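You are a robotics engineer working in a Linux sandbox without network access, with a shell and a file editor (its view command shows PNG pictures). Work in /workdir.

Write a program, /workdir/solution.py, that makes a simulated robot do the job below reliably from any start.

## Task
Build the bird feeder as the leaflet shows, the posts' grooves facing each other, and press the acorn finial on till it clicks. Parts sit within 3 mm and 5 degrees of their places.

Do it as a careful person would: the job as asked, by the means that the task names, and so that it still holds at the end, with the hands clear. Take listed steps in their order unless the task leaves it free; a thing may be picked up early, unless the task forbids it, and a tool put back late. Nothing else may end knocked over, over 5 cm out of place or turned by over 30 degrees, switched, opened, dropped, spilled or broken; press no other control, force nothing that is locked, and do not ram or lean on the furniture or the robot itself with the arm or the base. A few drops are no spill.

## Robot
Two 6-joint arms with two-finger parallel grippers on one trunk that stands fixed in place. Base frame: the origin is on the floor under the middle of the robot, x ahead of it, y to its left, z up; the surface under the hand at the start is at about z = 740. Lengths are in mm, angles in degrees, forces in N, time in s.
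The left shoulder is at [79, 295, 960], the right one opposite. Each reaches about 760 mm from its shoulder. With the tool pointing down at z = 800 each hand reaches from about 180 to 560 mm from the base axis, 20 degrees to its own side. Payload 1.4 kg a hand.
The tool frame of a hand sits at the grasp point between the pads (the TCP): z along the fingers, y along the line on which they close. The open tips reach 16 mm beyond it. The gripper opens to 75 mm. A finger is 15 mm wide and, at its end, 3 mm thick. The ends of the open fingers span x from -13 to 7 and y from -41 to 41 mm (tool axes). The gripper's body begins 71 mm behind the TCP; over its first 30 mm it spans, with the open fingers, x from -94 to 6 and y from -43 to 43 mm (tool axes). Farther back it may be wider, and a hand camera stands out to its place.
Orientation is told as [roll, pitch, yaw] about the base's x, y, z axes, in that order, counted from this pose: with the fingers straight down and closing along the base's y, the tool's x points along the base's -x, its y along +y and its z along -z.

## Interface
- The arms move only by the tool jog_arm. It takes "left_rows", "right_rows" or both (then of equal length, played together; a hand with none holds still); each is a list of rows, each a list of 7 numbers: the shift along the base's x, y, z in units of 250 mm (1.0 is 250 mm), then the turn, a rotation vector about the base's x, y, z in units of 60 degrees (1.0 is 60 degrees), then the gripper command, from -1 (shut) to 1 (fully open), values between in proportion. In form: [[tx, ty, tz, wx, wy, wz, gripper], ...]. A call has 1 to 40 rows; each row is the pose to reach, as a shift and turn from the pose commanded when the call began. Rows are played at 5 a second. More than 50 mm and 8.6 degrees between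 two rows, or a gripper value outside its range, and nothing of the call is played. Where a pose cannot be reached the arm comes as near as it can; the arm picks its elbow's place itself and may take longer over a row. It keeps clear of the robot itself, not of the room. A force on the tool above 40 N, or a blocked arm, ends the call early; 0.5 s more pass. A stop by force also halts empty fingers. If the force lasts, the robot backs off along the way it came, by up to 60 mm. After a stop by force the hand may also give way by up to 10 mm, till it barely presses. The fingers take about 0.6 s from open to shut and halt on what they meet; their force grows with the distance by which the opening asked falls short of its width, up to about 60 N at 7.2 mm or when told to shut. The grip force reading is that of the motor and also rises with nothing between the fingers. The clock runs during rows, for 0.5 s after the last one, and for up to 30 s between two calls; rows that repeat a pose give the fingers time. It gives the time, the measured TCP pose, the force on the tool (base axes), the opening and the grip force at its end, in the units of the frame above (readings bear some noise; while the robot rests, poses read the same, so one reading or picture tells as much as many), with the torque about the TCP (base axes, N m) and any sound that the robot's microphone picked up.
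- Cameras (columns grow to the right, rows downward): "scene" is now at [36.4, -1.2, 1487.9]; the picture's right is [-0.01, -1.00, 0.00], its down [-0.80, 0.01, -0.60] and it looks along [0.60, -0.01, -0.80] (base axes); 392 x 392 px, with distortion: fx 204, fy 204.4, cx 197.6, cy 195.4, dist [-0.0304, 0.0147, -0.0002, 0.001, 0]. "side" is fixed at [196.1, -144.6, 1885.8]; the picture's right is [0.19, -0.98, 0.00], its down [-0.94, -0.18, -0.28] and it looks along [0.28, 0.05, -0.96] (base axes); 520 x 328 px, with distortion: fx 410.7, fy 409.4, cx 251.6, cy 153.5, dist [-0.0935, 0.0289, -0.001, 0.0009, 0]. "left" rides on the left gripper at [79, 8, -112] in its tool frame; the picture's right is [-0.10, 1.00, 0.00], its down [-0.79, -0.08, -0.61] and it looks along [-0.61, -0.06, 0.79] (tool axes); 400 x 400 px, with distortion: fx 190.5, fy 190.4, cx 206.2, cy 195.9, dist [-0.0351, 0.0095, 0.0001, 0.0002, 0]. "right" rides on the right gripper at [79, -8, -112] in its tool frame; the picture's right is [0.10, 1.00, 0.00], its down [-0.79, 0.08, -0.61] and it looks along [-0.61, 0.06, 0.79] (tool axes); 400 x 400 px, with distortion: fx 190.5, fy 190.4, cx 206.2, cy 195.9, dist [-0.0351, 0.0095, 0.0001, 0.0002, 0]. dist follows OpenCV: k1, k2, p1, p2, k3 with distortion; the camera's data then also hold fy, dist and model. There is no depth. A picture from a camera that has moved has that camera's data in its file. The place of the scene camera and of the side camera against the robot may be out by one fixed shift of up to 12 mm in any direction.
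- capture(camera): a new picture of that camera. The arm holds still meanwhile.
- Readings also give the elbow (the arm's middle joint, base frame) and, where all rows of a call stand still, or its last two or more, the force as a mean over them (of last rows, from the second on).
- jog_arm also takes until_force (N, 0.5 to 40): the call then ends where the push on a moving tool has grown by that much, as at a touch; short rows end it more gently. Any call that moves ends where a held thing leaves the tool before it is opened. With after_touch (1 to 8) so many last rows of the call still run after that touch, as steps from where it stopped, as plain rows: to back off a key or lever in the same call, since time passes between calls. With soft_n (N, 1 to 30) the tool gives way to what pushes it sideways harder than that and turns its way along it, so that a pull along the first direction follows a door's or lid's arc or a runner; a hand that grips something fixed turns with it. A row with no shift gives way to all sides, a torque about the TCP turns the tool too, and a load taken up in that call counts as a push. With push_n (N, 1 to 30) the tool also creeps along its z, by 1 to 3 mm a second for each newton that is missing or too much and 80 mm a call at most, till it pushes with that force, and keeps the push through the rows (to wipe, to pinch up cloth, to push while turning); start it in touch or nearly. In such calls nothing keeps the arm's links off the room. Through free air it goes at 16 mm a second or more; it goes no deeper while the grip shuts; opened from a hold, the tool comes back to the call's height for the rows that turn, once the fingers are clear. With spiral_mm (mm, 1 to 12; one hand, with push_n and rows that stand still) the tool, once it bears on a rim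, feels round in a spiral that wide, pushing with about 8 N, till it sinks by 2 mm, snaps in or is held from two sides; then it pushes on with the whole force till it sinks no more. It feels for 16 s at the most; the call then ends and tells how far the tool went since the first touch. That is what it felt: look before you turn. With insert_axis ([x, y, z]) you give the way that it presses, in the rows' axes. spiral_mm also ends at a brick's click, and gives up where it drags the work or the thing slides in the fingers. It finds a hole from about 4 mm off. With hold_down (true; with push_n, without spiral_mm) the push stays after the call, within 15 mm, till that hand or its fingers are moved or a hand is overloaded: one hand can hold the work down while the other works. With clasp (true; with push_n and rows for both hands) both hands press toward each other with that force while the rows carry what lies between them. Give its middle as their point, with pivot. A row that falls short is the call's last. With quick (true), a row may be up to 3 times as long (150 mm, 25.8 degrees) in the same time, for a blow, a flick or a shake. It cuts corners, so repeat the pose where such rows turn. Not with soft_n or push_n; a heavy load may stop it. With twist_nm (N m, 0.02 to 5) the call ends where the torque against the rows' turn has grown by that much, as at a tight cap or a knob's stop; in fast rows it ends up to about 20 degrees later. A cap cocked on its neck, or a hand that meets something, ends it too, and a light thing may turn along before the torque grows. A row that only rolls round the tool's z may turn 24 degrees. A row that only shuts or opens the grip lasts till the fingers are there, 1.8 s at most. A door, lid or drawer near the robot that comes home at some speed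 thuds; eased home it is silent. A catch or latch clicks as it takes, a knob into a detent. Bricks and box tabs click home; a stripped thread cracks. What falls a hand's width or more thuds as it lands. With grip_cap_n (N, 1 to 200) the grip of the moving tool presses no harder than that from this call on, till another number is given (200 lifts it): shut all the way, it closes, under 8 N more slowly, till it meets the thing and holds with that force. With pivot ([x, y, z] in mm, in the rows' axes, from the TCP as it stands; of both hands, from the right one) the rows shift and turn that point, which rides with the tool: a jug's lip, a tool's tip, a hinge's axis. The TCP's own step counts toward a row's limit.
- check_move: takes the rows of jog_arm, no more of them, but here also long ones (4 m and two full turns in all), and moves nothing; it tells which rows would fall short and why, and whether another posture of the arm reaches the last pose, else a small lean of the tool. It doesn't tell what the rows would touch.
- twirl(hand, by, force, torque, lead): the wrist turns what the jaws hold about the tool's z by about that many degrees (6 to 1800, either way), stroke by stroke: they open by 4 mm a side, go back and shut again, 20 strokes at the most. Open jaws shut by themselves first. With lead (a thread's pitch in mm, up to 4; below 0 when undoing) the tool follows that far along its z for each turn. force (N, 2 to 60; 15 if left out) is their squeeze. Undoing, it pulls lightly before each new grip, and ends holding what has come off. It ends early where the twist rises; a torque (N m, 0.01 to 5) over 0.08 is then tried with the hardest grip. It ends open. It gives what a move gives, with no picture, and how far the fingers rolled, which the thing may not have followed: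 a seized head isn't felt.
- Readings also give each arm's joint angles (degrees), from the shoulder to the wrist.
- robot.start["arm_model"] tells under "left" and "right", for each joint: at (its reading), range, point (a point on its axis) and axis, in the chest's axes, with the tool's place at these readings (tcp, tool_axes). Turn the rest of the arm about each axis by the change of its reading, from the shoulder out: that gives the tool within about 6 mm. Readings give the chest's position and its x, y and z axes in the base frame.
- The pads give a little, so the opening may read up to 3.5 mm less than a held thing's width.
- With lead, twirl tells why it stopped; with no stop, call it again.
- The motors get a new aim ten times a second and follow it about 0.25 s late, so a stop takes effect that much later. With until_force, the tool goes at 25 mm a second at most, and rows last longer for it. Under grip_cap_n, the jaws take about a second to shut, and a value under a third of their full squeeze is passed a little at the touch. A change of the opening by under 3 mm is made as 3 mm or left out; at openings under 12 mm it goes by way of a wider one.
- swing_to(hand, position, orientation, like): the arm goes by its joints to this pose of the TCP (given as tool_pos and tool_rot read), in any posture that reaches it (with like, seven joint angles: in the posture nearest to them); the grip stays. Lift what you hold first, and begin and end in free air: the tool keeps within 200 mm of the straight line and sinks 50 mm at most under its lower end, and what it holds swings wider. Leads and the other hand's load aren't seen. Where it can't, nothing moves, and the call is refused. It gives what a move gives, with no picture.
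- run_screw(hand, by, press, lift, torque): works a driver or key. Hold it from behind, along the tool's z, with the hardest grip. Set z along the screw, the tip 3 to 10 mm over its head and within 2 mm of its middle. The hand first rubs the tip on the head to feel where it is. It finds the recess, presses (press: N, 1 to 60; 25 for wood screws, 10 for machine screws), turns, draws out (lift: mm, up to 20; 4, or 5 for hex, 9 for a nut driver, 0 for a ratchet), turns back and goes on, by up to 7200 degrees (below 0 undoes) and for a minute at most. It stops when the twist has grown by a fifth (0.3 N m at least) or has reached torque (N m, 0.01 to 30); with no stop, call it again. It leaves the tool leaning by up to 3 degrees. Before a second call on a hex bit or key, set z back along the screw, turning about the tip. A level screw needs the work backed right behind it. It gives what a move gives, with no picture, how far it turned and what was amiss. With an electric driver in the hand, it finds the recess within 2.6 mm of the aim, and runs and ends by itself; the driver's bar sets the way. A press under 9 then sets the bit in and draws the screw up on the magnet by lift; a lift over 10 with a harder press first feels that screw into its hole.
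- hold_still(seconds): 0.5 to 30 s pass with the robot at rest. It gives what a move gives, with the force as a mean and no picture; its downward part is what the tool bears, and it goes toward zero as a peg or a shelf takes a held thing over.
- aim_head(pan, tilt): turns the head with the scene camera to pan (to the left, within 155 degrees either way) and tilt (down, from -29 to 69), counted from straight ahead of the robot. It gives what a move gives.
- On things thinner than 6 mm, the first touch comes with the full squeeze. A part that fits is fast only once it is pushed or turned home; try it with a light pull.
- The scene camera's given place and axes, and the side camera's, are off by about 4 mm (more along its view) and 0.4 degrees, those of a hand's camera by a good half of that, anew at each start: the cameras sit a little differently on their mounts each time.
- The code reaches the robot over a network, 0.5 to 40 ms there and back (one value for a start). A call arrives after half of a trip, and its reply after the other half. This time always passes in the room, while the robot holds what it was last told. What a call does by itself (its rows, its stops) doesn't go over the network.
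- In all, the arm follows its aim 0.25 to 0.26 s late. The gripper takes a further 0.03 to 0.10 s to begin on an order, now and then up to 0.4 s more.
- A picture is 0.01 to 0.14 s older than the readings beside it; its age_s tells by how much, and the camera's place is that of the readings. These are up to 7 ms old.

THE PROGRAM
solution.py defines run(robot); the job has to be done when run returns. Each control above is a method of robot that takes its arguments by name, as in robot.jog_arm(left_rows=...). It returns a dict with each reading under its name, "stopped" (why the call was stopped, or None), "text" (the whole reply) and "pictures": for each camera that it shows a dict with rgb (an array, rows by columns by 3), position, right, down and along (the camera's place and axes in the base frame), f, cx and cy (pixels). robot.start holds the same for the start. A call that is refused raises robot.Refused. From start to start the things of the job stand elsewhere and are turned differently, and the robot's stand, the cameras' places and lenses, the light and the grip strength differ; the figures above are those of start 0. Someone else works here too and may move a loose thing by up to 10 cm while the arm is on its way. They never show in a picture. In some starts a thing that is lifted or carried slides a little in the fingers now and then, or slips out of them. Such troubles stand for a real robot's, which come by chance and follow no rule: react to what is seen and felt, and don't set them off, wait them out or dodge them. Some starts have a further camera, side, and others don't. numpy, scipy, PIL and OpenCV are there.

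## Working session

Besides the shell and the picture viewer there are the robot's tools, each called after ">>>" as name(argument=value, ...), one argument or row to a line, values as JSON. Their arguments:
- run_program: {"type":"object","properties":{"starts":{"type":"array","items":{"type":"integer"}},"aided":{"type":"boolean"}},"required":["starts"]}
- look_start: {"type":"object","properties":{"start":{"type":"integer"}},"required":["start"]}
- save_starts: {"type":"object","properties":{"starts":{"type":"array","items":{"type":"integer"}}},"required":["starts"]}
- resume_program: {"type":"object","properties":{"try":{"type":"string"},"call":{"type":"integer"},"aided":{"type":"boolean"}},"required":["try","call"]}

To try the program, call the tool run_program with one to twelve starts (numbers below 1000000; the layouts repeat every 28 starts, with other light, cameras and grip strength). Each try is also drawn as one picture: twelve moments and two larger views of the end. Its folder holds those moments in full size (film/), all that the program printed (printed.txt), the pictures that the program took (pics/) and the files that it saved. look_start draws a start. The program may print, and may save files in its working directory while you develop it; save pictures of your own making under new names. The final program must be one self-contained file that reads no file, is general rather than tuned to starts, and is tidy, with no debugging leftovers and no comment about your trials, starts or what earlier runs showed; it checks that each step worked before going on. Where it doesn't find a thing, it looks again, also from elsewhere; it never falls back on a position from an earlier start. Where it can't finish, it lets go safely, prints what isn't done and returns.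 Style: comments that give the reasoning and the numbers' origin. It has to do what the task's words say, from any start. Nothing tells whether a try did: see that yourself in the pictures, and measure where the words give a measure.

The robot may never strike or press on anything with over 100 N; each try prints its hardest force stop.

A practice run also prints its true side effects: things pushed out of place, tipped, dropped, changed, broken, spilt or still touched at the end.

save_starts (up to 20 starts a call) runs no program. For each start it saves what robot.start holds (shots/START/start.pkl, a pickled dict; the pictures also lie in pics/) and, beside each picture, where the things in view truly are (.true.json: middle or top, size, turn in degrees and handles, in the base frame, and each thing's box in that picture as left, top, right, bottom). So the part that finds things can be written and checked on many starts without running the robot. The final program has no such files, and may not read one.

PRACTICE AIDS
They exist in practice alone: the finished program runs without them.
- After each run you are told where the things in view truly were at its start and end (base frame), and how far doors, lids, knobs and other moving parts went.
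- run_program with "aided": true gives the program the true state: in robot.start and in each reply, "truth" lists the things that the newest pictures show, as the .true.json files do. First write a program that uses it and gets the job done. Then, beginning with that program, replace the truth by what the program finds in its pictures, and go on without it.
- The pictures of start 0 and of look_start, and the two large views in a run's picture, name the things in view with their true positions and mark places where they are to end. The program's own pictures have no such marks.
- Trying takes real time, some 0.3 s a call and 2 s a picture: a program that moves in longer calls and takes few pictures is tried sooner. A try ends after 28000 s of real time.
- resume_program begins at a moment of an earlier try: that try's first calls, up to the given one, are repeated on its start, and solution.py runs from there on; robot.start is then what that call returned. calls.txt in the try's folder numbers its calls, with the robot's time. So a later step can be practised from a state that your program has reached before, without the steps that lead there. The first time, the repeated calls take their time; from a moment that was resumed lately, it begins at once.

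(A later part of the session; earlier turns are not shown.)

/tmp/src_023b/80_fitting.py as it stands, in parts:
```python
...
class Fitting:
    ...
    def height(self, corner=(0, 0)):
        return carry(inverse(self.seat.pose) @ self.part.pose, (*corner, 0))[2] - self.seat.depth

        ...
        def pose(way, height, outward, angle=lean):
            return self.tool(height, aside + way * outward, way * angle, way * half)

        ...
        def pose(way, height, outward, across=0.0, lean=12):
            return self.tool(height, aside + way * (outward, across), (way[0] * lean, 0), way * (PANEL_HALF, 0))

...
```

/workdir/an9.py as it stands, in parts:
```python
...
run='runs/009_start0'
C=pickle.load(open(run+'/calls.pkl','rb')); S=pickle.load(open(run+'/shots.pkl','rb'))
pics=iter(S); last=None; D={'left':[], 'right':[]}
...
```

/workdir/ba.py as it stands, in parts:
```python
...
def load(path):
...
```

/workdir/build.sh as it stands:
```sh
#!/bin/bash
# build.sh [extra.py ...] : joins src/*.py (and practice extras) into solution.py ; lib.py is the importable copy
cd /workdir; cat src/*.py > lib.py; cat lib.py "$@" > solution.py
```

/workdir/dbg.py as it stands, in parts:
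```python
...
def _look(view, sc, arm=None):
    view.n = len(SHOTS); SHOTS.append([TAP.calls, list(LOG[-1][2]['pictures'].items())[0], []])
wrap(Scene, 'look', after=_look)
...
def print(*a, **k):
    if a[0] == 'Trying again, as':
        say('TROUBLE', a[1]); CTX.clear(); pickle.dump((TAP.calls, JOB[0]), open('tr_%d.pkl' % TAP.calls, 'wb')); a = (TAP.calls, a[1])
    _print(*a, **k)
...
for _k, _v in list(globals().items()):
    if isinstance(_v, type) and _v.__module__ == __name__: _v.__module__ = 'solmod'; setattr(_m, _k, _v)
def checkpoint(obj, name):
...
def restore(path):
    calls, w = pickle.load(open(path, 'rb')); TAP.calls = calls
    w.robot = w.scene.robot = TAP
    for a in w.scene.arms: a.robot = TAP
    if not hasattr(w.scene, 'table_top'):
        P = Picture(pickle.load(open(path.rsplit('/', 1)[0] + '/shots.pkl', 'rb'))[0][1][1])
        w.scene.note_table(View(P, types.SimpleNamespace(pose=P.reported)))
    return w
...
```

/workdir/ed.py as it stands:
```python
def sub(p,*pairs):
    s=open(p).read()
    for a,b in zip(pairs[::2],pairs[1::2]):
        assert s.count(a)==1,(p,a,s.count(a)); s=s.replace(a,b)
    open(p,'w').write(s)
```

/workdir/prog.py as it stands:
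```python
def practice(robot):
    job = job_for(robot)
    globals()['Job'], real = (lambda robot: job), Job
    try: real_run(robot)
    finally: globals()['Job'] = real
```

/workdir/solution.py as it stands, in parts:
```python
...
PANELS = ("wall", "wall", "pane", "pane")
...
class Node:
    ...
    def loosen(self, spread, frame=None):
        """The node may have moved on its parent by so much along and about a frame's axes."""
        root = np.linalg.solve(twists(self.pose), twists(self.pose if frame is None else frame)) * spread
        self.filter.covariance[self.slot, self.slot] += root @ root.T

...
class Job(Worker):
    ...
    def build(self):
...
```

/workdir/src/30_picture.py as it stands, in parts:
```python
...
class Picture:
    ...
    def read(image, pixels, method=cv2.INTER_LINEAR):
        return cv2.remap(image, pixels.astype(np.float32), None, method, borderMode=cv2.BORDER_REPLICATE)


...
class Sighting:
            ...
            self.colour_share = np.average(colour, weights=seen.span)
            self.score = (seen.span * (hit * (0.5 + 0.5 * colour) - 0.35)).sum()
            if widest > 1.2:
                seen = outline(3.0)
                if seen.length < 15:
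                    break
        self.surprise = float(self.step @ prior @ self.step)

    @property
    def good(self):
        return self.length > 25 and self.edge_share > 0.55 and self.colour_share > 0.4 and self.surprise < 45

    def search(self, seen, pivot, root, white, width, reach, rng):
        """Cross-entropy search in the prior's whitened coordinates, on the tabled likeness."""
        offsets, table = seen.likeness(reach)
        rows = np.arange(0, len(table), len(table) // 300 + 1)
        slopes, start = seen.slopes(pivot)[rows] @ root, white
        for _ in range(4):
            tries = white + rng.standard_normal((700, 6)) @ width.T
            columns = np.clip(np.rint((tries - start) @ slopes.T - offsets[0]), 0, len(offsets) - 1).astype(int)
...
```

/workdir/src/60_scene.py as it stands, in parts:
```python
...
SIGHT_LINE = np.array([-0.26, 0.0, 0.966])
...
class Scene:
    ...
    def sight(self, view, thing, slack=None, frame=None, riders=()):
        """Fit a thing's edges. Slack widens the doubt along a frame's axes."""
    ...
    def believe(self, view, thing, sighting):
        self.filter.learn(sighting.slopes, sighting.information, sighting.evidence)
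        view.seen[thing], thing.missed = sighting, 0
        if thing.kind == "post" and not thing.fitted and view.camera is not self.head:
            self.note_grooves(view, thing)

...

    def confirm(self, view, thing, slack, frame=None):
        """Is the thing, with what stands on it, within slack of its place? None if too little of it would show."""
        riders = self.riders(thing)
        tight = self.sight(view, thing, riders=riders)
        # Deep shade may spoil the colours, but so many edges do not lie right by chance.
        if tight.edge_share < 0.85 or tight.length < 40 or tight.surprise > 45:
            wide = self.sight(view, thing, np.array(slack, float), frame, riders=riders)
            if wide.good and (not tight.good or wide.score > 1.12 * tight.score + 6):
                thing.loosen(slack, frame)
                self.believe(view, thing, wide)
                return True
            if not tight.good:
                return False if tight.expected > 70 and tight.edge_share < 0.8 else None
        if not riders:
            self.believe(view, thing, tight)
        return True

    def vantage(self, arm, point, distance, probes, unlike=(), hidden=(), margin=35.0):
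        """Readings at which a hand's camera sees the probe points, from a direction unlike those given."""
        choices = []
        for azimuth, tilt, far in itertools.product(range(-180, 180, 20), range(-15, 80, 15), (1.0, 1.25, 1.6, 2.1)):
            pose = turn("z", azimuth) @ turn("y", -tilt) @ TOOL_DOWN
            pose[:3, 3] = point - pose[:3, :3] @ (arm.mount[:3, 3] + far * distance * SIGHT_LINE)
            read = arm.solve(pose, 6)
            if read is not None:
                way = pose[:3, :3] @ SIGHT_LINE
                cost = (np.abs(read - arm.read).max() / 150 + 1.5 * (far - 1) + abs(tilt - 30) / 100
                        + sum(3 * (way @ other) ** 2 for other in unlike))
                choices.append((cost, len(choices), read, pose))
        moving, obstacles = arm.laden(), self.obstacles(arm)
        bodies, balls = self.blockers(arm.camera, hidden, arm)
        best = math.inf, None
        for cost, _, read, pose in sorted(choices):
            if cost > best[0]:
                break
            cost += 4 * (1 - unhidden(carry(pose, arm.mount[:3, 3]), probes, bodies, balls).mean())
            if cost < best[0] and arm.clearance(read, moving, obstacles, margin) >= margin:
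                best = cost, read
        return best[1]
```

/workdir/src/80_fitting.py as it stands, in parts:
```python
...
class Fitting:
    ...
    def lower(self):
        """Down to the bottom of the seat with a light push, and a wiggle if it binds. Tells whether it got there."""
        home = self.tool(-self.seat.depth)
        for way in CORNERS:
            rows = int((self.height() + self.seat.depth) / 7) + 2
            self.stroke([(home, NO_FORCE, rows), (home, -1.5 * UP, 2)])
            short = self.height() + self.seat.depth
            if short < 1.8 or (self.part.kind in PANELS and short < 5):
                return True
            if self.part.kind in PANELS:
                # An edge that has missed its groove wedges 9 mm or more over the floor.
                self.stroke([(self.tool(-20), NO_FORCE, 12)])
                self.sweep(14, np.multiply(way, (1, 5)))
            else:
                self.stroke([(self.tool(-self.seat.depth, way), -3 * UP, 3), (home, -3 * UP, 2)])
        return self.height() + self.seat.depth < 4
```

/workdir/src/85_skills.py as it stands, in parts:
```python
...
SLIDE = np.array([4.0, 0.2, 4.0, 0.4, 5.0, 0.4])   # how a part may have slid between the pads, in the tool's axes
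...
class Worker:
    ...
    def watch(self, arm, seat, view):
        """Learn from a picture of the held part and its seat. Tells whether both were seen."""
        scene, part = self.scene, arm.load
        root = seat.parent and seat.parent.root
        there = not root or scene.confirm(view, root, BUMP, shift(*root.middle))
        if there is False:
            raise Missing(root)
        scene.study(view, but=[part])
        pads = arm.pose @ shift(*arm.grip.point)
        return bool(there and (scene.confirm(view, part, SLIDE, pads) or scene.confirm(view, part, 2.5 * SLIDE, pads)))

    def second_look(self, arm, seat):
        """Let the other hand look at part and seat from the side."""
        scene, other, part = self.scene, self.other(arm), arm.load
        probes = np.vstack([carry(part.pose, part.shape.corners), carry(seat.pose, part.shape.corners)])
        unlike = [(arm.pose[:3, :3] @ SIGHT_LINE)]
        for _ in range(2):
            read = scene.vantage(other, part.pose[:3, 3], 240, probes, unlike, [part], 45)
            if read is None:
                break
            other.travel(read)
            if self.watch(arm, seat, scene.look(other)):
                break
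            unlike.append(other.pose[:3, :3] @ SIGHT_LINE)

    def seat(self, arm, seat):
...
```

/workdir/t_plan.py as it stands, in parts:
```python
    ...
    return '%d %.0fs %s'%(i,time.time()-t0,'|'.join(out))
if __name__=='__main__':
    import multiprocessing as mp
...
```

```bash
cd /workdir && ls runs | tail -20; cat sm.sh lg.sh; ./sm.sh 023_start27 | cut -c1-220; grep -n "SHIFTED\|SECOND\|confirm wall" runs/023_start27/log.txt | head -60 | cut -c1-200
```

```text
022_start18
022_start19
022_start20
022_start22
022_start27
022_start5
023_start10
023_start11
023_start12
023_start13
023_start16
023_start17
023_start18
023_start19
023_start20
023_start22
023_start27
023_start5
024_start13
025_start13
#!/bin/bash
# sm.sh RUNPREFIX : one line per part
for r in /workdir/runs/$1*; do echo "== $r"; grep -E "PICK|ENTER|LOWER|SEATED|TROUBLE|Trouble|Error|SECOND|RELOC|RECOV|TINTS|DRAG|PRESS|!!|CHECKP" $r/log.txt | awk '{c=$1; $1=""; $2=""; 
 if ($3=="PICK") printf "\n%s %s %s%s", c, $4, substr($5,1,1), $7; else if ($3=="ENTER") printf " %s", ($5=="True"?"+":"-"); else if ($3=="LOWER") printf " %s", ($5=="True"?"home":"NOTHOME"); else if ($3=="SECOND") printf " 2nd"; else if ($3=="CHECKPOINT") printf " ck%s", c; else if ($3=="SEATED") {s=$0; sub(/ F .*/,"",s); sub(/ *SEATED rel/,"",s); gsub(/ +/," ",s); printf "%s", s} else printf "\n    %s%s", c, substr($0,1,200)}'; echo; done
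#!/bin/bash
d=/workdir/runs/$1; [ -d $d ] || d=$(ls -d /workdir/runs/$1* | head -1)
awk -v a=$2 -v b=$3 '$1>=a && $1<=b' $d/log.txt | sed -E 's/ +/ /g; s/\[ /[/g; s/ F \[[^]]*\]//; s/ err \[.*//' | cut -c1-${4:-170}
== /workdir/runs/023_start27

    12  TINTS [('wall', 14, 0.1, array([466., 220.])), ('wall', 14, 0.06, array([441., 274.])), ('pane', 20, -0.15, array([515., 110.])), ('pane', 12, -0.15, array([490., 165.]))] ck12
12 cone r10 + home [-0.2 -0.5 -0. ] [-0.1 -0. -0. ] ck36
38 acorn r121
    46  TROUBLE the acorn is not where it was
    46  RECOVER acorn 0
    47  RELOCATE acorn
51 acorn r138 home [ 0.7 -0.5 -0. ] [-0. -0. -0.1]
65 post l50 + home [-0.2 -0. 0.1] [-0.3 -0. -0.5]
90 post r15 + home [-0.3 -0. 0. ] [ 0.1 -0.1 -0.1] ck114
114 post l45 + home [-0.1 0.1 0. ] [-0.2 -0. -0. ]
136 post r0 + home [ 0.2 -0. 0. ] [0.1 0.1 0.2] ck158
158 post l45 + home [0. 0.1 0. ] [-0.2 0.1 0.1] ck179
179 post l45 + home [-0.2 0.1 0.1] [-0.5 -0.1 -0.4] ck199
199 wall l55 2nd + home [ 0.1 -0.1 -0. ] [-0.5 -0. -0.1] ck220
220 wall l35 2nd - - - 2nd - - - 2nd - - - 2nd - - -
    301  TROUBLE the wall does not go in 2nd - - - 2nd - - - 2nd - - - 2nd - - -
    381  TROUBLE the wall does not go in 2nd - - - 2nd - - - 2nd + home [0. 0.1 0. ] [-0.3 -0. -0.4] ck430
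430 pane r35 2nd + home [0.2 0.4 1. ] [-0.4 -0.2 -0. ] ck452
452 pane r40 2nd + home [ 0.3 -0.4 0. ] [-0.7 -0. -0.1] ck474
474 frame r15 + home [-0. 0.4 0.3] [-0. -0. -0.1] ck493
493 roof r30
    500  !! stopped in row 6 (right hand): the held thing left the tool; the commanded pose is now the measured one ['stopped in row 6 (right hand): the held thing left the tool; the commanded pose is now th
    500  TROUBLE the roof is not where it was
    500  RECOVER roof 0
    502  RELOCATE roof
506 roof r30 2nd + home [ 1.2 0.4 -0. ] [-0.1 0. -0.2] ck527
527 cupola r40 - - - 2nd - - - 2nd + home [-0.3 0.5 -0.1] [-0.1 0. -0. ] ck561
561 acorn l78 - - - 2nd - - - 2nd - - - 2nd - - -
    621  TROUBLE the acorn does not go in - - - 2nd - - - 2nd - - - 2nd - - -
    661  TROUBLE the acorn does not go in - - - 2nd - - - 2nd - - - 2nd - - -
    699  TROUBLE the acorn does not go in 2nd - - - 2nd - - - 2nd - - - 2nd - - -
    740  TROUBLE the acorn does not go in - - - 2nd - - - 2nd - - - 2nd - - -
    789  TROUBLE the acorn does not go in - - - 2nd - - - 2nd - - - 2nd - - -
    834  TROUBLE the acorn does not go in - - - 2nd - - - 2nd - - - 2nd - - -
    877  TROUBLE the acorn does not go in - - - 2nd - - - 2nd - - - 2nd - - -
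    919  TROUBLE the acorn does not go in - - - 2nd - - - 2nd - - - 2nd - - -
    967  TROUBLE the acorn does not go in home
    972  !! None ['heard: thud, thud']
362: 201  385.2   confirm wall True 357/0.91/0.74/2  
366: 203  387.0   confirm wall True 400/0.95/0.83/0  
374: 208  399.4   confirm wall True 612/0.86/0.99/0 rel [  0.6  -1.9 125.2] [-0.7 -0.3  0.1] F [-3.2  1.  -1.2] gap 3.2 doubt [0.2, 0.9, 0.4, 0.5, 0.2, 0.1]
375: 208  399.4  SECOND LOOK
379: 210  403.8   confirm wall True 265/0.84/0.79/1 rel [  0.5  -1.9 125.2] [-0.7 -0.5  0.1] F [-2.6  1.1 -0.8] gap 3.2 doubt [0.2, 0.3, 0.2, 0.2, 0.1, 0.1]
383: 212  405.2   confirm wall True 611/0.89/1.00/0 rel [  0.    0.4 114.7] [-0.1 -0.2 -0.1] F [ 1.1 -1.2  0.1] gap 3.2 doubt [0.1, 0.3, 0.2, 0.2, 0.1, 0.1]
396: 220  427.5   confirm wall True 66/0.66/1.00/0 rel [ 0.1 -0.1 -0. ] [-0.5 -0.  -0.1] F [ 1.4 -0.9 -0.3] gap 22.2 doubt [0.4, 0.8, 0.1, 0.2, 0.5, 0.5]
405: 223  438.4   confirm wall True 302/0.93/0.83/2  
409: 225  440.1   confirm wall True 330/0.95/0.72/1  
419: 232  453.5   confirm wall True 419/0.89/1.00/2 rel [ -4.4  -1.  123.9] [-0.8  0.2 -0.2] F [-0.6  1.4 -0.4] gap 3.0 doubt [0.2, 0.3, 0.4, 0.3, 0.1, 0.1]
420: 232  453.5  SECOND LOOK
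424: 234  459.3   confirm wall True 202/0.66/0.41/15 rel [ -4.5  -0.6 139.4] [-0.7  1.  -0.2] F [ 0.   1.2 -0.4] gap 3.0 doubt [0.6, 0.6, 0.5, 0.7, 0.4, 0.4]
428: 236  461.2   confirm wall True 415/0.83/1.00/0 rel [ -0.1  -0.5 113.3] [ 0.1 -0.3 -0. ] F [ 0.8 -1.6 -0.4] gap 3.0 doubt [0.2, 0.5, 0.4, 0.5, 0.2, 0.1]
445: 249  483.2  SECOND LOOK
449: 251  486.1   confirm wall True 255/0.71/0.40/2 rel [ -0.3  -1.3 124.8] [-0.3 -0.8 -0.2] F [-1.5  1.9 -0.4] gap 3.0 doubt [0.7, 0.3, 0.5, 0.3, 0.2, 0.2]
453: 253  487.9   confirm wall True 417/0.84/1.00/0 rel [  0.2  -0.  111.8] [-0.3 -0.1  0.3] F [ 1.6 -1.6 -0.5] gap 3.0 doubt [0.1, 0.3, 0.3, 0.3, 0.1, 0.1]
471: 267  510.7  SECOND LOOK
475: 269  511.9   confirm wall True 257/0.71/0.40/1 rel [ -0.6  -0.3 124.1] [-0.3  0.1 -0.1] F [-1.5  2.  -0.6] gap 3.0 doubt [0.7, 0.3, 0.5, 0.3, 0.2, 0.2]
479: 271  513.5   confirm wall True 418/0.85/1.00/0 rel [ -0.9   0.7 112.2] [0.  0.1 0.1] F [ 1.7 -0.9  0.3] gap 3.0 doubt [0.1, 0.3, 0.3, 0.2, 0.1, 0.1]
496: 284  535.2  SECOND LOOK
500: 286  536.4   confirm wall True 246/0.68/0.43/1 rel [ -0.4  -1.1 123.9] [-0.3  0.  -0.2] F [-1.7  1.1 -0.7] gap 3.0 doubt [0.7, 0.3, 0.4, 0.2, 0.2, 0.2]
504: 288  538.0   confirm wall True 418/0.85/1.00/0 rel [ -0.3   0.6 111.9] [-0.1 -0.2  0. ] F [ 2.4 -1.2  1. ] gap 3.0 doubt [0.1, 0.2, 0.2, 0.2, 0.1, 0.1]
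527: 304  565.4   confirm wall True 418/0.87/0.99/0 rel [ -0.7  -1.  123.8] [-0.4 -0.   0.3] F [-2.3  1.7 -1.4] gap 3.0 doubt [0.1, 0.2, 0.2, 0.2, 0.1, 0.1]
528: 304  565.4  SECOND LOOK
532: 306  570.4   confirm wall True 250/0.63/0.47/0 rel [ -1.   -1.1 124. ] [-0.4 -0.   0.3] F [-1.4  2.2 -0.7] gap 3.0 doubt [0.2, 0.2, 0.2, 0.2, 0.1, 0.1]
536: 308  571.9   confirm wall True 418/0.88/1.00/0 rel [  0.8   0.5 109.7] [ 0.3 -0.3 -0. ] F [ 2.1 -1.6  0.2] gap 3.0 doubt [0.1, 0.2, 0.2, 0.2, 0.1, 0.1]
555: 323  595.9  SECOND LOOK
559: 325  597.1   confirm wall True 247/0.71/0.44/1 rel [ -0.7  -1.  124.5] [-0.2  0.1 -0.2] F [-1.   1.5 -0.2] gap 3.0 doubt [0.6, 0.3, 0.4, 0.2, 0.2, 0.2]
564: 328  599.7   confirm wall True 418/0.87/1.00/0 rel [  0.7   0.3 112.4] [-0.2 -0.3  0.1] F [-0.3 -0.2 -0.6] gap 3.0 doubt [0.1, 0.2, 0.2, 0.1, 0.1, 0.1]
586: 346  627.0  SECOND LOOK
590: 348  628.2   confirm wall True 255/0.65/0.46/0 rel [ -0.8  -1.8 125.4] [-0.2  0.2 -0.2] F [-1.3  1.7  0.1] gap 3.0 doubt [0.7, 0.3, 0.4, 0.2, 0.2, 0.2]
594: 350  629.8   confirm wall True 417/0.85/1.00/0 rel [  1.4  -0.1 111.2] [ 0.  -0.8  0. ] F [1.1 0.  0.3] gap 3.0 doubt [0.1, 0.2, 0.2, 0.1, 0.1, 0.1]
612: 364  652.8  SECOND LOOK
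616: 366  654.0   confirm wall True 254/0.72/0.46/0 rel [ -0.4  -1.5 125. ] [-0.2  0.2 -0.1] F [-0.7  1.  -1.2] gap 3.0 doubt [0.6, 0.3, 0.5, 0.2, 0.2, 0.2]
620: 368  655.6   confirm wall True 418/0.83/1.00/0 rel [  1.5   0.5 111.5] [ 0.  -0.6  0.1] F [ 0.8 -1.2  0.1] gap 3.0 doubt [0.1, 0.2, 0.2, 0.1, 0.1, 0.1]
643: 384  683.3   confirm wall True 418/0.87/1.00/0 rel [  1.1   0.7 122.6] [-0.1 -0.3  0.1] F [-0.9  0.5  0.1] gap 3.0 doubt [0.1, 0.2, 0.2, 0.1, 0.1, 0.1]
644: 384  683.3  SECOND LOOK
648: 386  688.3   confirm wall True 252/0.60/0.59/0 rel [  1.2   0.7 122.4] [-0.  -0.3  0.2] F [-1.   1.6 -0.3] gap 3.0 doubt [0.2, 0.2, 0.2, 0.1, 0.1, 0.1]
652: 388  689.8   confirm wall True 417/0.89/1.00/0 rel [  2.3  -0.2 110.7] [-0.1 -0.5 -0.1] F [ 1.2 -2.  -0.3] gap 3.0 doubt [0.1, 0.1, 0.2, 0.1, 0.1, 0.1]
669: 401  711.6  SECOND LOOK
673: 403  712.8   confirm wall True 247/0.62/0.44/0 rel [ -0.7  -0.3 124.4] [-0.2  0.2 -0.4] F [-2.8  0.1 -0.9] gap 3.0 doubt [0.6, 0.3, 0.4, 0.2, 0.2, 0.2]
677: 405  714.3   confirm wall True 417/0.87/1.00/0 rel [  1.7   0.6 111.2] [-0.1 -0.5  0.1] F [ 1.6 -1.8  0.8] gap 3.0 doubt [0.1, 0.1, 0.1, 0.1, 0.1, 0.1]
694: 418  736.1  SECOND LOOK
698: 420  737.3   confirm wall False 274/0.53/0.53/3 rel [ -0.8  -0.5 125.8] [-0.2  0.3 -0.3] F [-0.2  1.3 -0.1] gap 3.0 doubt [0.8, 0.8, 0.7, 0.2, 0.2, 0.2]
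699: 420  737.3   confirm wall True 305/0.86/0.42/4 rel [ -0.7  -1.4 108.5] [-0.4  0.5 -0.5] F [-0.2  1.3 -0.1] gap 3.0 doubt [0.9, 0.4, 0.2, 0.3, 0.7, 0.8]
703: 422  738.9   confirm wall True 414/0.90/1.00/8 rel [ -0.7  -0.3 114.8] [-0.3  0.1  0.1] F [-1.5  2.1 -1.2] gap 3.0 doubt [0.1, 0.2, 0.3, 0.2, 0.1, 0.1]
716: 430  761.7   confirm wall True 104/0.87/0.73/0 rel [0.  0.1 0. ] [-0.3 -0.  -0.4] F [ 1.1 -1.4  0.2] gap 22.0 doubt [0.4, 0.8, 0.1, 0.2, 0.5, 0.5]
738: 440  784.0  SECOND LOOK
781: 462  834.2  SECOND LOOK
875: 515  935.0  SECOND LOOK
928: 544  994.9  SECOND LOOK
944: 552 1012.6  SECOND LOOK
1001: 586 1073.9  SECOND LOOK
1022: 596 1095.7  SECOND LOOK
1046: 608 1115.0  SECOND LOOK
1089: 630 1152.7  SECOND LOOK
1108: 641 1173.5  SECOND LOOK
1127: 652 1190.4  SECOND LOOK
1163: 671 1224.6  SECOND LOOK
1183: 682 1247.0  SECOND LOOK
```

```bash
cd /workdir && cat > /tmp/e1.py <<'EOF'
from ed import sub
sub('src/30_picture.py', '''    @property
    def good(self):
        return self.length > 25 and self.edge_share > 0.55 and self.colour_share > 0.4 and self.surprise < 45
''', '''    def edged(self, share):
        """Whether this share of the edges is there; a surprise of 45 is past all chance for six unknowns."""
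        return self.length > 25 and self.edge_share > share and self.surprise < 45

    @property
    def good(self):
        return self.edged(0.55) and self.colour_share > 0.4
''')
old = open('src/60_scene.py').read()
a = old.index('    def confirm(self')
b = old.index('    def vantage(self')
new = '''    def confirm(self, view, thing, slack, frame=None, scales=(1.0,)):
        """Is the thing, with what stands on it, within slack of its place? None if too little of it would show."""
        riders = self.riders(thing)
        best, loose = self.sight(view, thing, riders=riders), None
        for scale in scales:
            if best.length > 40 and best.edged(0.85):
                break
            wide = self.sight(view, thing, scale * slack, frame, riders=riders)
            # Any wider search finds somewhat more, so it has to do clearly better.
            if wide.good and (not best.edged(0.55) or wide.score > 1.12 * best.score + 6 and wide.edged(best.edge_share - 0.05)):
                best, loose = wide, scale * slack
        # Deep shade may spoil the colours, but so many edges do not lie right by chance.
        if not (best.good or best.length > 40 and best.edged(0.75)):
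            return False if best.expected > 70 and best.edge_share < 0.8 else None
        if loose is not None:
            thing.loosen(loose, frame)
        if loose is not None or not riders:
            self.believe(view, thing, best)
        return True

'''
open('src/60_scene.py', 'w').write(old[:a] + new + old[b:])
sub('src/85_skills.py', '''        return bool(there and (scene.confirm(view, part, SLIDE, pads) or scene.confirm(view, part, 2.5 * SLIDE, pads)))''',
 '''        return bool(there and scene.confirm(view, part, SLIDE, pads, (1.0, 2.5)))''',
 '''        unlike = [(arm.pose[:3, :3] @ SIGHT_LINE)]
''', '''        unlike = [arm.pose[:3, :3] @ SIGHT_LINE] + [part.pose[:3, 0]] * (part.kind in PANELS)
''')
sub('src/80_fitting.py', '''        return self.height() + self.seat.depth < 4
''', '''        # Else a panel may only have slid in the fingers; the look after letting go will tell.
        return self.height() + self.seat.depth < (8 if self.part.kind in PANELS else 4)
''')
EOF
python3 /tmp/e1.py && ./build.sh dbg.py prog.py && cat > replay.py <<'EOF'
"""replay.py RUN CK UPTO : feed logged replies to the current code (valid till decisions diverge)"""
import sys, pickle, os, glob
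run, ck, upto = sys.argv[1], sys.argv[2], int(sys.argv[3])
d = '/workdir/runs/' + run
os.makedirs('/tmp/rp', exist_ok=True); os.chdir('/tmp/rp')
g = {'__name__': '__main__'}
exec(open('/workdir/solution.py').read().replace("if isinstance(_v, type) and _v.__module__ == __name__", "if isinstance(_v, type) and _v.__module__ == '__main__'"), g)
calls = pickle.load(open(d + '/calls.pkl', 'rb')); shots = {c: s for c, s, _ in pickle.load(open(d + '/shots.pkl', 'rb'))}
class Stop(BaseException): pass
class R:
    Refused = ValueError
    start = {'t': 5}
    def __getattr__(s, name):
        def call(**k):
            i = g['TAP'].calls
            if i >= upto: raise Stop
            n, kk, r = calls[i]
            if n != name: print('diverged at', i, name, n); raise Stop
            r = dict(r)
            if name == 'capture': r['pictures'] = dict([shots[i + 1]])
            return r
        return call
g['TAP'] = g['Tap'](R())
job = g['restore'](d + '/ck_%s.pkl' % ck)
try: job.build()
except Stop: pass
g['OUT'].flush(); print(open('log.txt').read())
EOF
ls runs/023_start27/ck*pkl; python3 replay.py 023_start27 06 237 | sed -E 's/ +/ /g' | cut -c1-170 | tail -22
```

```text
runs/023_start27/ck_00.pkl
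runs/023_start27/ck_01.pkl
runs/023_start27/ck_02.pkl
runs/023_start27/ck_03.pkl
runs/023_start27/ck_04.pkl
runs/023_start27/ck_05.pkl
runs/023_start27/ck_06.pkl
runs/023_start27/ck_07.pkl
runs/023_start27/ck_08.pkl
runs/023_start27/ck_09.pkl
runs/023_start27/ck_10.pkl
runs/023_start27/ck_11.pkl
runs/023_start27/ck_12.pkl
 223 438.4 confirm wall True 302/0.93/0.83/2 
 224 440.1 line l miss [1.7 0.4 1.5] 
 225 440.1 confirm panel rack True 1487/0.87/0.87/7 
 225 440.1 pic 1 panel:592/0.96/6 post :169/1.00/1 pane:417/0.71/0 
 225 440.1 confirm wall True 330/0.95/0.72/1 
 226 441.6 line l miss [3.4 0. 0.8] 
 227 442.7 line l miss [ 2.1 -0.7 0.9] 
 228 443.8 line l miss [ 0.4 -0.3 0.5] 
 229 445.3 grip 0 gap 3.0 
 230 447.5 line l miss [ 0.4 -0.3 -0. ] 
 230 447.5 SEAT wall [436. -92. 764.1]
 231 453.5 travel l [436.9 -91.2 978.3] q [-44. 47.3 42.1 57. -18.4 -34.5] err [ 0.1 -0.1 0.1 0.5 -0. -0.1]
 232 453.5 confirm base True 2011/0.84/0.92/6 
 232 453.5 pic 2 base:592/0.72/2 roof:451/0.79/3 frame:312/0.99/3 post:165/0.75/7 post:327/0.85/8 post:403/0.90/6 wall:185/1.00/0 rel [ -3.7 -1.1 123.4] [-0.9 0.1 -0. ] F
 232 453.5 confirm wall True 419/0.89/1.00/2 rel [ -4.4 -1. 123.9] [-0.8 0.2 -0.2] F [-0.6 1.4 -0.4] gap 3.0 doubt [0.2, 0.3, 0.4, 0.3, 0.1, 0.1]
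 232 453.5 SECOND LOOK
 233 459.3 travel r [ 314.2 -190.2 976.6] q [ 10.3 -42.6 149.3 13.3 24.1 13.5] err [ 36.3 0.4 -0.1 -1.2 -48.2 -29.7]
 234 459.3 confirm base True 2131/0.92/0.90/2 
 234 459.3 pic 3 base:602/0.90/1 panel:262/0.98/1 post:333/0.91/0 post:416/0.87/0 post:328/0.95/1 roof:186/0.94/2 post:232/0.99/0 rel [ -4.2 -0.8 123.7] [-0.7 0.1 -0.2] F
 234 459.3 confirm wall True 251/0.81/0.34/1 rel [ -4.1 -0.7 123.5] [-0.7 0. -0.2] F [ 0. 1.2 -0.4] gap 3.0 doubt [0.2, 0.2, 0.2, 0.2, 0.1, 0.1]
 235 461.2 line l miss [-0.6 0.4 15.8] rel [ 1. -0.4 98.2] [ 0. -1. -0.1] F [ 0.8 -1.6 -0.4] gap 3.0 
```

```bash
cd /workdir && cat > /tmp/e1.py <<'EOF'
old = open('src/60_scene.py').read()
a = old.index('    def confirm(self')
b = old.index('    def vantage(self')
new = '''    def confirm(self, view, thing, slack, frame=None, scales=(1.0,)):
        """Is the thing, with what stands on it, within slack of its place? None if the picture does not tell."""
        riders = self.riders(thing)
        best, loose, doubtful = self.sight(view, thing, riders=riders), None, False
        for scale in scales:
            if best.length > 40 and best.edged(0.85):
                break
            wide = self.sight(view, thing, scale * slack, frame, riders=riders)
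            doubtful |= wide.good
            # A wider search always finds somewhat more, so it has to do clearly better.
            better = wide.score > 1.12 * best.score + 6 and wide.edged(best.edge_share - 0.05)
            if wide.good and (better or not best.edged(0.55)):
                best, loose = wide, scale * slack
        # Deep shade may spoil the colours, but so many edges do not lie right by chance.
        if not (best.good or best.length > 40 and best.edged(0.75)):
            return None if doubtful or best.expected < 70 or best.edge_share > 0.8 else False
        if loose is not None:
            thing.loosen(loose, frame)
        if loose is not None or not riders:
            self.believe(view, thing, best)
        return True

'''
open('src/60_scene.py', 'w').write(old[:a] + new + old[b:])
EOF
python3 /tmp/e1.py && grep -n "confirm(" src/*.py; grep -n "^BUMP\|^MISFIT\|^SLIDE" src/*.py; cat src/70_plan.py
```

```text
src/60_scene.py:255:    def confirm(self, view, thing, slack, frame=None, scales=(1.0,)):
src/85_skills.py:112:        if root is not thing and scene.confirm(view, root, BUMP, shift(*root.middle)) is False:
src/85_skills.py:115:        return scene.confirm(view, thing, slack, shift(*thing.middle))
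src/85_skills.py:167:        there = not root or scene.confirm(view, root, BUMP, shift(*root.middle))
src/85_skills.py:172:        return bool(there and scene.confirm(view, part, SLIDE, pads, (1.0, 2.5)))
src/85_skills.py:7:SLIDE = np.array([4.0, 0.2, 4.0, 0.4, 5.0, 0.4])   # how a part may have slid between the pads, in the tool's axes
src/85_skills.py:8:BUMP = ON_TABLE * 5                                # how a touch may have moved a thing on the table
src/85_skills.py:9:MISFIT = np.array([2.0, 2.0, 5.0, 3.0, 3.0, 3.0])  # how a part may sit that has not gone home


# ---------------------------------------------------------------------------
# Planning: which hand takes a part how, and by way of which places.
# ---------------------------------------------------------------------------

FINGER_ROOM = 18.0   # the open fingers are this much wider than the part
BACK_OFF = 45.0      # along the fingers, before a grip and after it
HOVER = 24.0         # over the mouth of a seat: clear of the posts' pins, with 10 mm to spare


class Grip:
    """The tool's pose in a part's frame. The pads bear on a point that lies depth mm past the TCP."""

    def __init__(self, pose, depth, width, cost=0.0):
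        self.pose, self.point, self.width, self.cost = pose, np.array([0.0, 0.0, depth]), width, cost
        self.opening = min(width + FINGER_ROOM, FULL_OPENING)
        self.true = True    # the part lies so truly between the pads that it can be led into a seat
        self.low = False    # the fingertips all but touch what the part stands on

    def as_held(self, part):
        grip = copy.copy(self)
        grip.pose = inverse(part.local)
        return grip


def grip_at(point, azimuth, tilt, depth, width, cost=0.0):
    return Grip(shift(*point) @ turn("z", azimuth) @ turn("y", -tilt) @ TOOL_DOWN @ shift(z=-depth), depth, width, cost)


def low_grip(aside, floor, azimuth, tilt, width, along=0.0):
    """A grip with the fingertips (4 mm past the point, 7 to the side) 2.5 mm over a floor.

    A leaning finger bears with the corner of its tip only, so that corner is brought to the part's middle.
    """
    cosine, sine = math.cos(tilt * RAD), abs(math.sin(tilt * RAD))
    point = carry(turn("z", azimuth), (along + 5 * sine ** 2, aside, floor + 2.5 + 4 * cosine + 7 * sine))
    grip = grip_at(point, azimuth, tilt, 12, width, abs(along) / 50)
    grip.low = True
    return grip


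def lying_acorn_grip(azimuth, tilt):
    """Square across its head the acorn is held truly; askew or end to end, well enough to be laid elsewhere."""
    corners = carry(turn("z", -azimuth) @ LYING_ACORN, SHAPES["acorn"].corners)
    near, far = corners[:, 1].min(), corners[:, 1].max()
    touched = [corners[np.abs(corners[:, 1] - side) < 0.9, 0].mean() for side in (near, far)]
    x, y, _ = carry(turn("z", azimuth), (np.mean(touched), (near + far) / 2, 0))
    grip = grip_at((x, y, 12), azimuth, tilt, 9.5, far - near, 0.5 * (azimuth % 180 > 0) + (azimuth % 90 > 0))
    grip.pose, grip.true, grip.low = inverse(LYING_ACORN) @ grip.pose, azimuth % 180 == 0, True
    return grip


@functools.lru_cache(maxsize=None)
def grips_for(kind, lying):
    square_on, all_round, tilts = range(0, 360, 90), range(0, 360, 20), range(-20, 76, 5)
    if kind == "post":
        grips = [grip_at((0, 0, z), a, t, depth, 24, cost) for a in square_on for t in tilts
                 for z, depth, cost in ((94, 4, 0.0), (106, 7, 0.8))]
        grips += [grip_at((0, 0, 80), a, t, 7, 24, 1.0) for a in square_on for t in range(50, 111, 10)]
    elif kind in PANELS:
        grips = [grip_at((x * math.cos(a * RAD), 0, PANEL_HIGH - 12), a, t, 5, 4, abs(x) / 40)
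                 for a in (0, 180) for t in tilts for x in (0, -18, 18)]
    elif kind == "frame":
        grips = [low_grip(y, 0, a, t, 25) for a in square_on for y in (50.5, -50.5) for t in tilts]
    elif kind == "base":
        grips = [low_grip(y, FLOOR, a, t, 8, x) for a in square_on for y in (86, -86) for t in tilts for x in (0, -35, -68)]
    elif kind == "roof":
        grips = [grip_at((0, 0, 58), a, t, depth, 38, (depth - 6) / 10)
                 for a in square_on for t in tilts for depth in (6, 9)]
    elif kind == "acorn":
        grips = [lying_acorn_grip(a, t) for a in range(0, 360, 15) for t in range(-35, 56, 5)] if lying else [
            grip_at((0, 0, 21), a, t, 6, 24) for a in range(0, 360, 15) for t in range(-10, 61, 5)]
    else:
        grips = [low_grip(0, 0, a, t, 2 * SHAPES[kind].corners[:, 0].max()) for a in all_round for t in range(-10, 51, 10)]
    part = Cluster([(SHAPES[kind], np.eye(4))])
    return [grip for grip in grips if part.gap(bare_hand(round(grip.width + 4)), grip.pose, 2.0) > 0.9]


class Seat:
    """A place for a part. It goes in from above by depth mm; guides are the posts whose tops lead it."""

    def __init__(self, parent, local, depth, guides=(), cost=0.0):
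        self.parent, self.local, self.depth, self.guides, self.cost = parent, local, depth, guides, cost

    def turns(self, step):
        return [Seat(self.parent, self.local @ turn("z", yaw), self.depth, self.guides, self.cost)
                for yaw in range(0, 360, step)]

    @property
    def pose(self):
        pose = self.local if self.parent is None else self.parent.pose @ self.local
        if not self.guides:
            return pose
        tops = carry(inverse(pose), [carry(post.pose, (0, 0, TENON + POST_BODY)) for post in self.guides])[:, :2]
        meant = (tops / SOCKET).round() * SOCKET
        angle = (meant[:, 0] * tops[:, 1] - meant[:, 1] * tops[:, 0]).sum() / (meant ** 2).sum() / RAD
        return pose @ shift(*(tops - meant).mean(0)) @ turn("z", angle)


class Planner:
    """Cheapest series of carries that brings a part from its present seat to one of the goals."""

    def __init__(self, scene, part, shunned=(), to_come=()):
        self.scene, self.part, self.shunned = scene, part, shunned
        self.riders = [(rider.shape, inverse(part.pose) @ rider.pose) for rider in scene.riders(part)]
        self.obstacles = scene.obstacles(without=[part, *scene.riders(part)], extra=to_come)
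        self.reaches, self.rooms = {}, {}
        self.held = [(arm, arm.grip.as_held(part)) for arm in scene.arms if arm.load is part]
        self.origin = None if self.held else Seat(None, part.pose, part.seat.depth if part.seat else 0.0)

    def reach(self, arm, grip, seat):
        """Cost of the postures at one end of a carry, with their readings; None if any is out of reach."""
        key = arm, grip, seat
        if key not in self.reaches:
            pose = seat.pose @ grip.pose
            self.reaches[key], reads = None, []
            for way in (pose, shift(z=seat.depth + HOVER) @ pose, pose @ shift(z=-BACK_OFF)):
                reads.append(arm.solve(way, 2.5))
                if reads[-1] is None:
                    return None
            room = min(joint_room(read) for read in reads)
            lean = angle_between(pose[:3, 2], -UP)
            self.reaches[key] = 12 / (room + 3) + (lean / 60) ** 2 + (reads[0][4] / 70) ** 2, reads
        return self.reaches[key]

    def room(self, arm, grip, seat):
        """Cost of the clearance there; inf if the hand would touch something."""
        key = arm, grip, seat
        if key not in self.rooms:
            self.rooms[key] = self.room_among(self.obstacles, arm, grip, seat)
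            if self.riders and self.rooms[key] < math.inf:
                riders = Cluster([(shape, seat.pose @ local) for shape, local in self.riders])
                self.rooms[key] = max(self.rooms[key], self.room_among(riders, arm, grip, seat))
        return self.rooms[key]

    def room_among(self, obstacles, arm, grip, seat):
        hand, body, reach = bare_hand(round(grip.opening)), bare_hand(None), self.reach(arm, grip, seat)
        if not reach or arm.clearance(reach[1][0], hand, obstacles, 2.0) < 1.6:
            return math.inf
        there, above, back = reach[1]
        gap = min(arm.clearance(read, body, obstacles, 20.0) for read in (there, above, back, (there + back) / 2))
        gap = min(gap, arm.clearance(back, hand, obstacles, 8.0) * 2.5)
        return math.inf if gap < 5 else 10 / gap - 0.5

    def carry(self, origin, seats):
        """The best single carry from origin (None: the part is in a hand), as (cost, arm, grip, seat)."""
        choices = []
        lying = bool(origin and origin.pose[2, 2] < 0.7)
        arms = [arm for arm in self.scene.arms if arm.load in (None, self.part)]
        for arm, grip in itertools.product(arms, grips_for(self.part.kind, lying)) if origin else self.held:
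            start = self.reach(arm, grip, origin) if origin else (0.0,)
            for seat in seats if start else ():
                end = (grip.true or not seat.depth) and self.reach(arm, grip, seat)
                if end:
                    cost = start[0] + end[0] + grip.cost + seat.cost + 1.5 * self.shunned.count((arm, grip))
                    choices.append((cost, arm, grip, seat))
        best = math.inf, None, None, None
        for cost, arm, grip, seat in sorted(choices, key=lambda choice: choice[0]):
            if cost > best[0]:
                break
            cost += self.room(arm, grip, origin) if origin else 0.0
            if cost < best[0]:
                cost += self.room(arm, grip, seat)
                if cost < best[0]:
                    best = cost, arm, grip, seat
        return best

    def journey(self, goals, stops=(), penalty=4.0):
        """Cost and list of carries, with up to two stops on the way; each stop costs the penalty."""
        origin = self.origin
        direct = self.carry(origin, goals)
        best = direct[0], [direct]
        if best[0] < penalty + 2:
            return best
        firsts = [leg for leg in (self.carry(origin, [stop]) for stop in stops) if leg[1]]
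        for first in sorted(firsts, key=lambda leg: leg[0]):
            if first[0] + penalty + 1 < best[0]:
                last = self.carry(first[3], goals)
                if first[0] + penalty + last[0] < best[0]:
                    best = first[0] + penalty + last[0], [first, last]
        if best[0] == math.inf:
            lasts = [(stop, leg) for stop, leg in ((stop, self.carry(stop, goals)) for stop in stops) if leg[1]]
            for first, (stop, last) in itertools.product(firsts, lasts):
                if first[0] + last[0] + 2 * penalty < best[0]:
                    middle = self.carry(first[3], [stop])
                    if first[0] + middle[0] + last[0] + 2 * penalty < best[0]:
                        best = first[0] + middle[0] + last[0] + 2 * penalty, [first, middle, last]
        return best
```

```bash
cd /workdir && ./build.sh dbg.py prog.py && python3 -c "import ast;ast.parse(open('solution.py').read())" && cp -r src /tmp/src_026 && grep -c . /tmp/plan4.txt; grep FAILED /tmp/plan4.txt
```

```text
42
```

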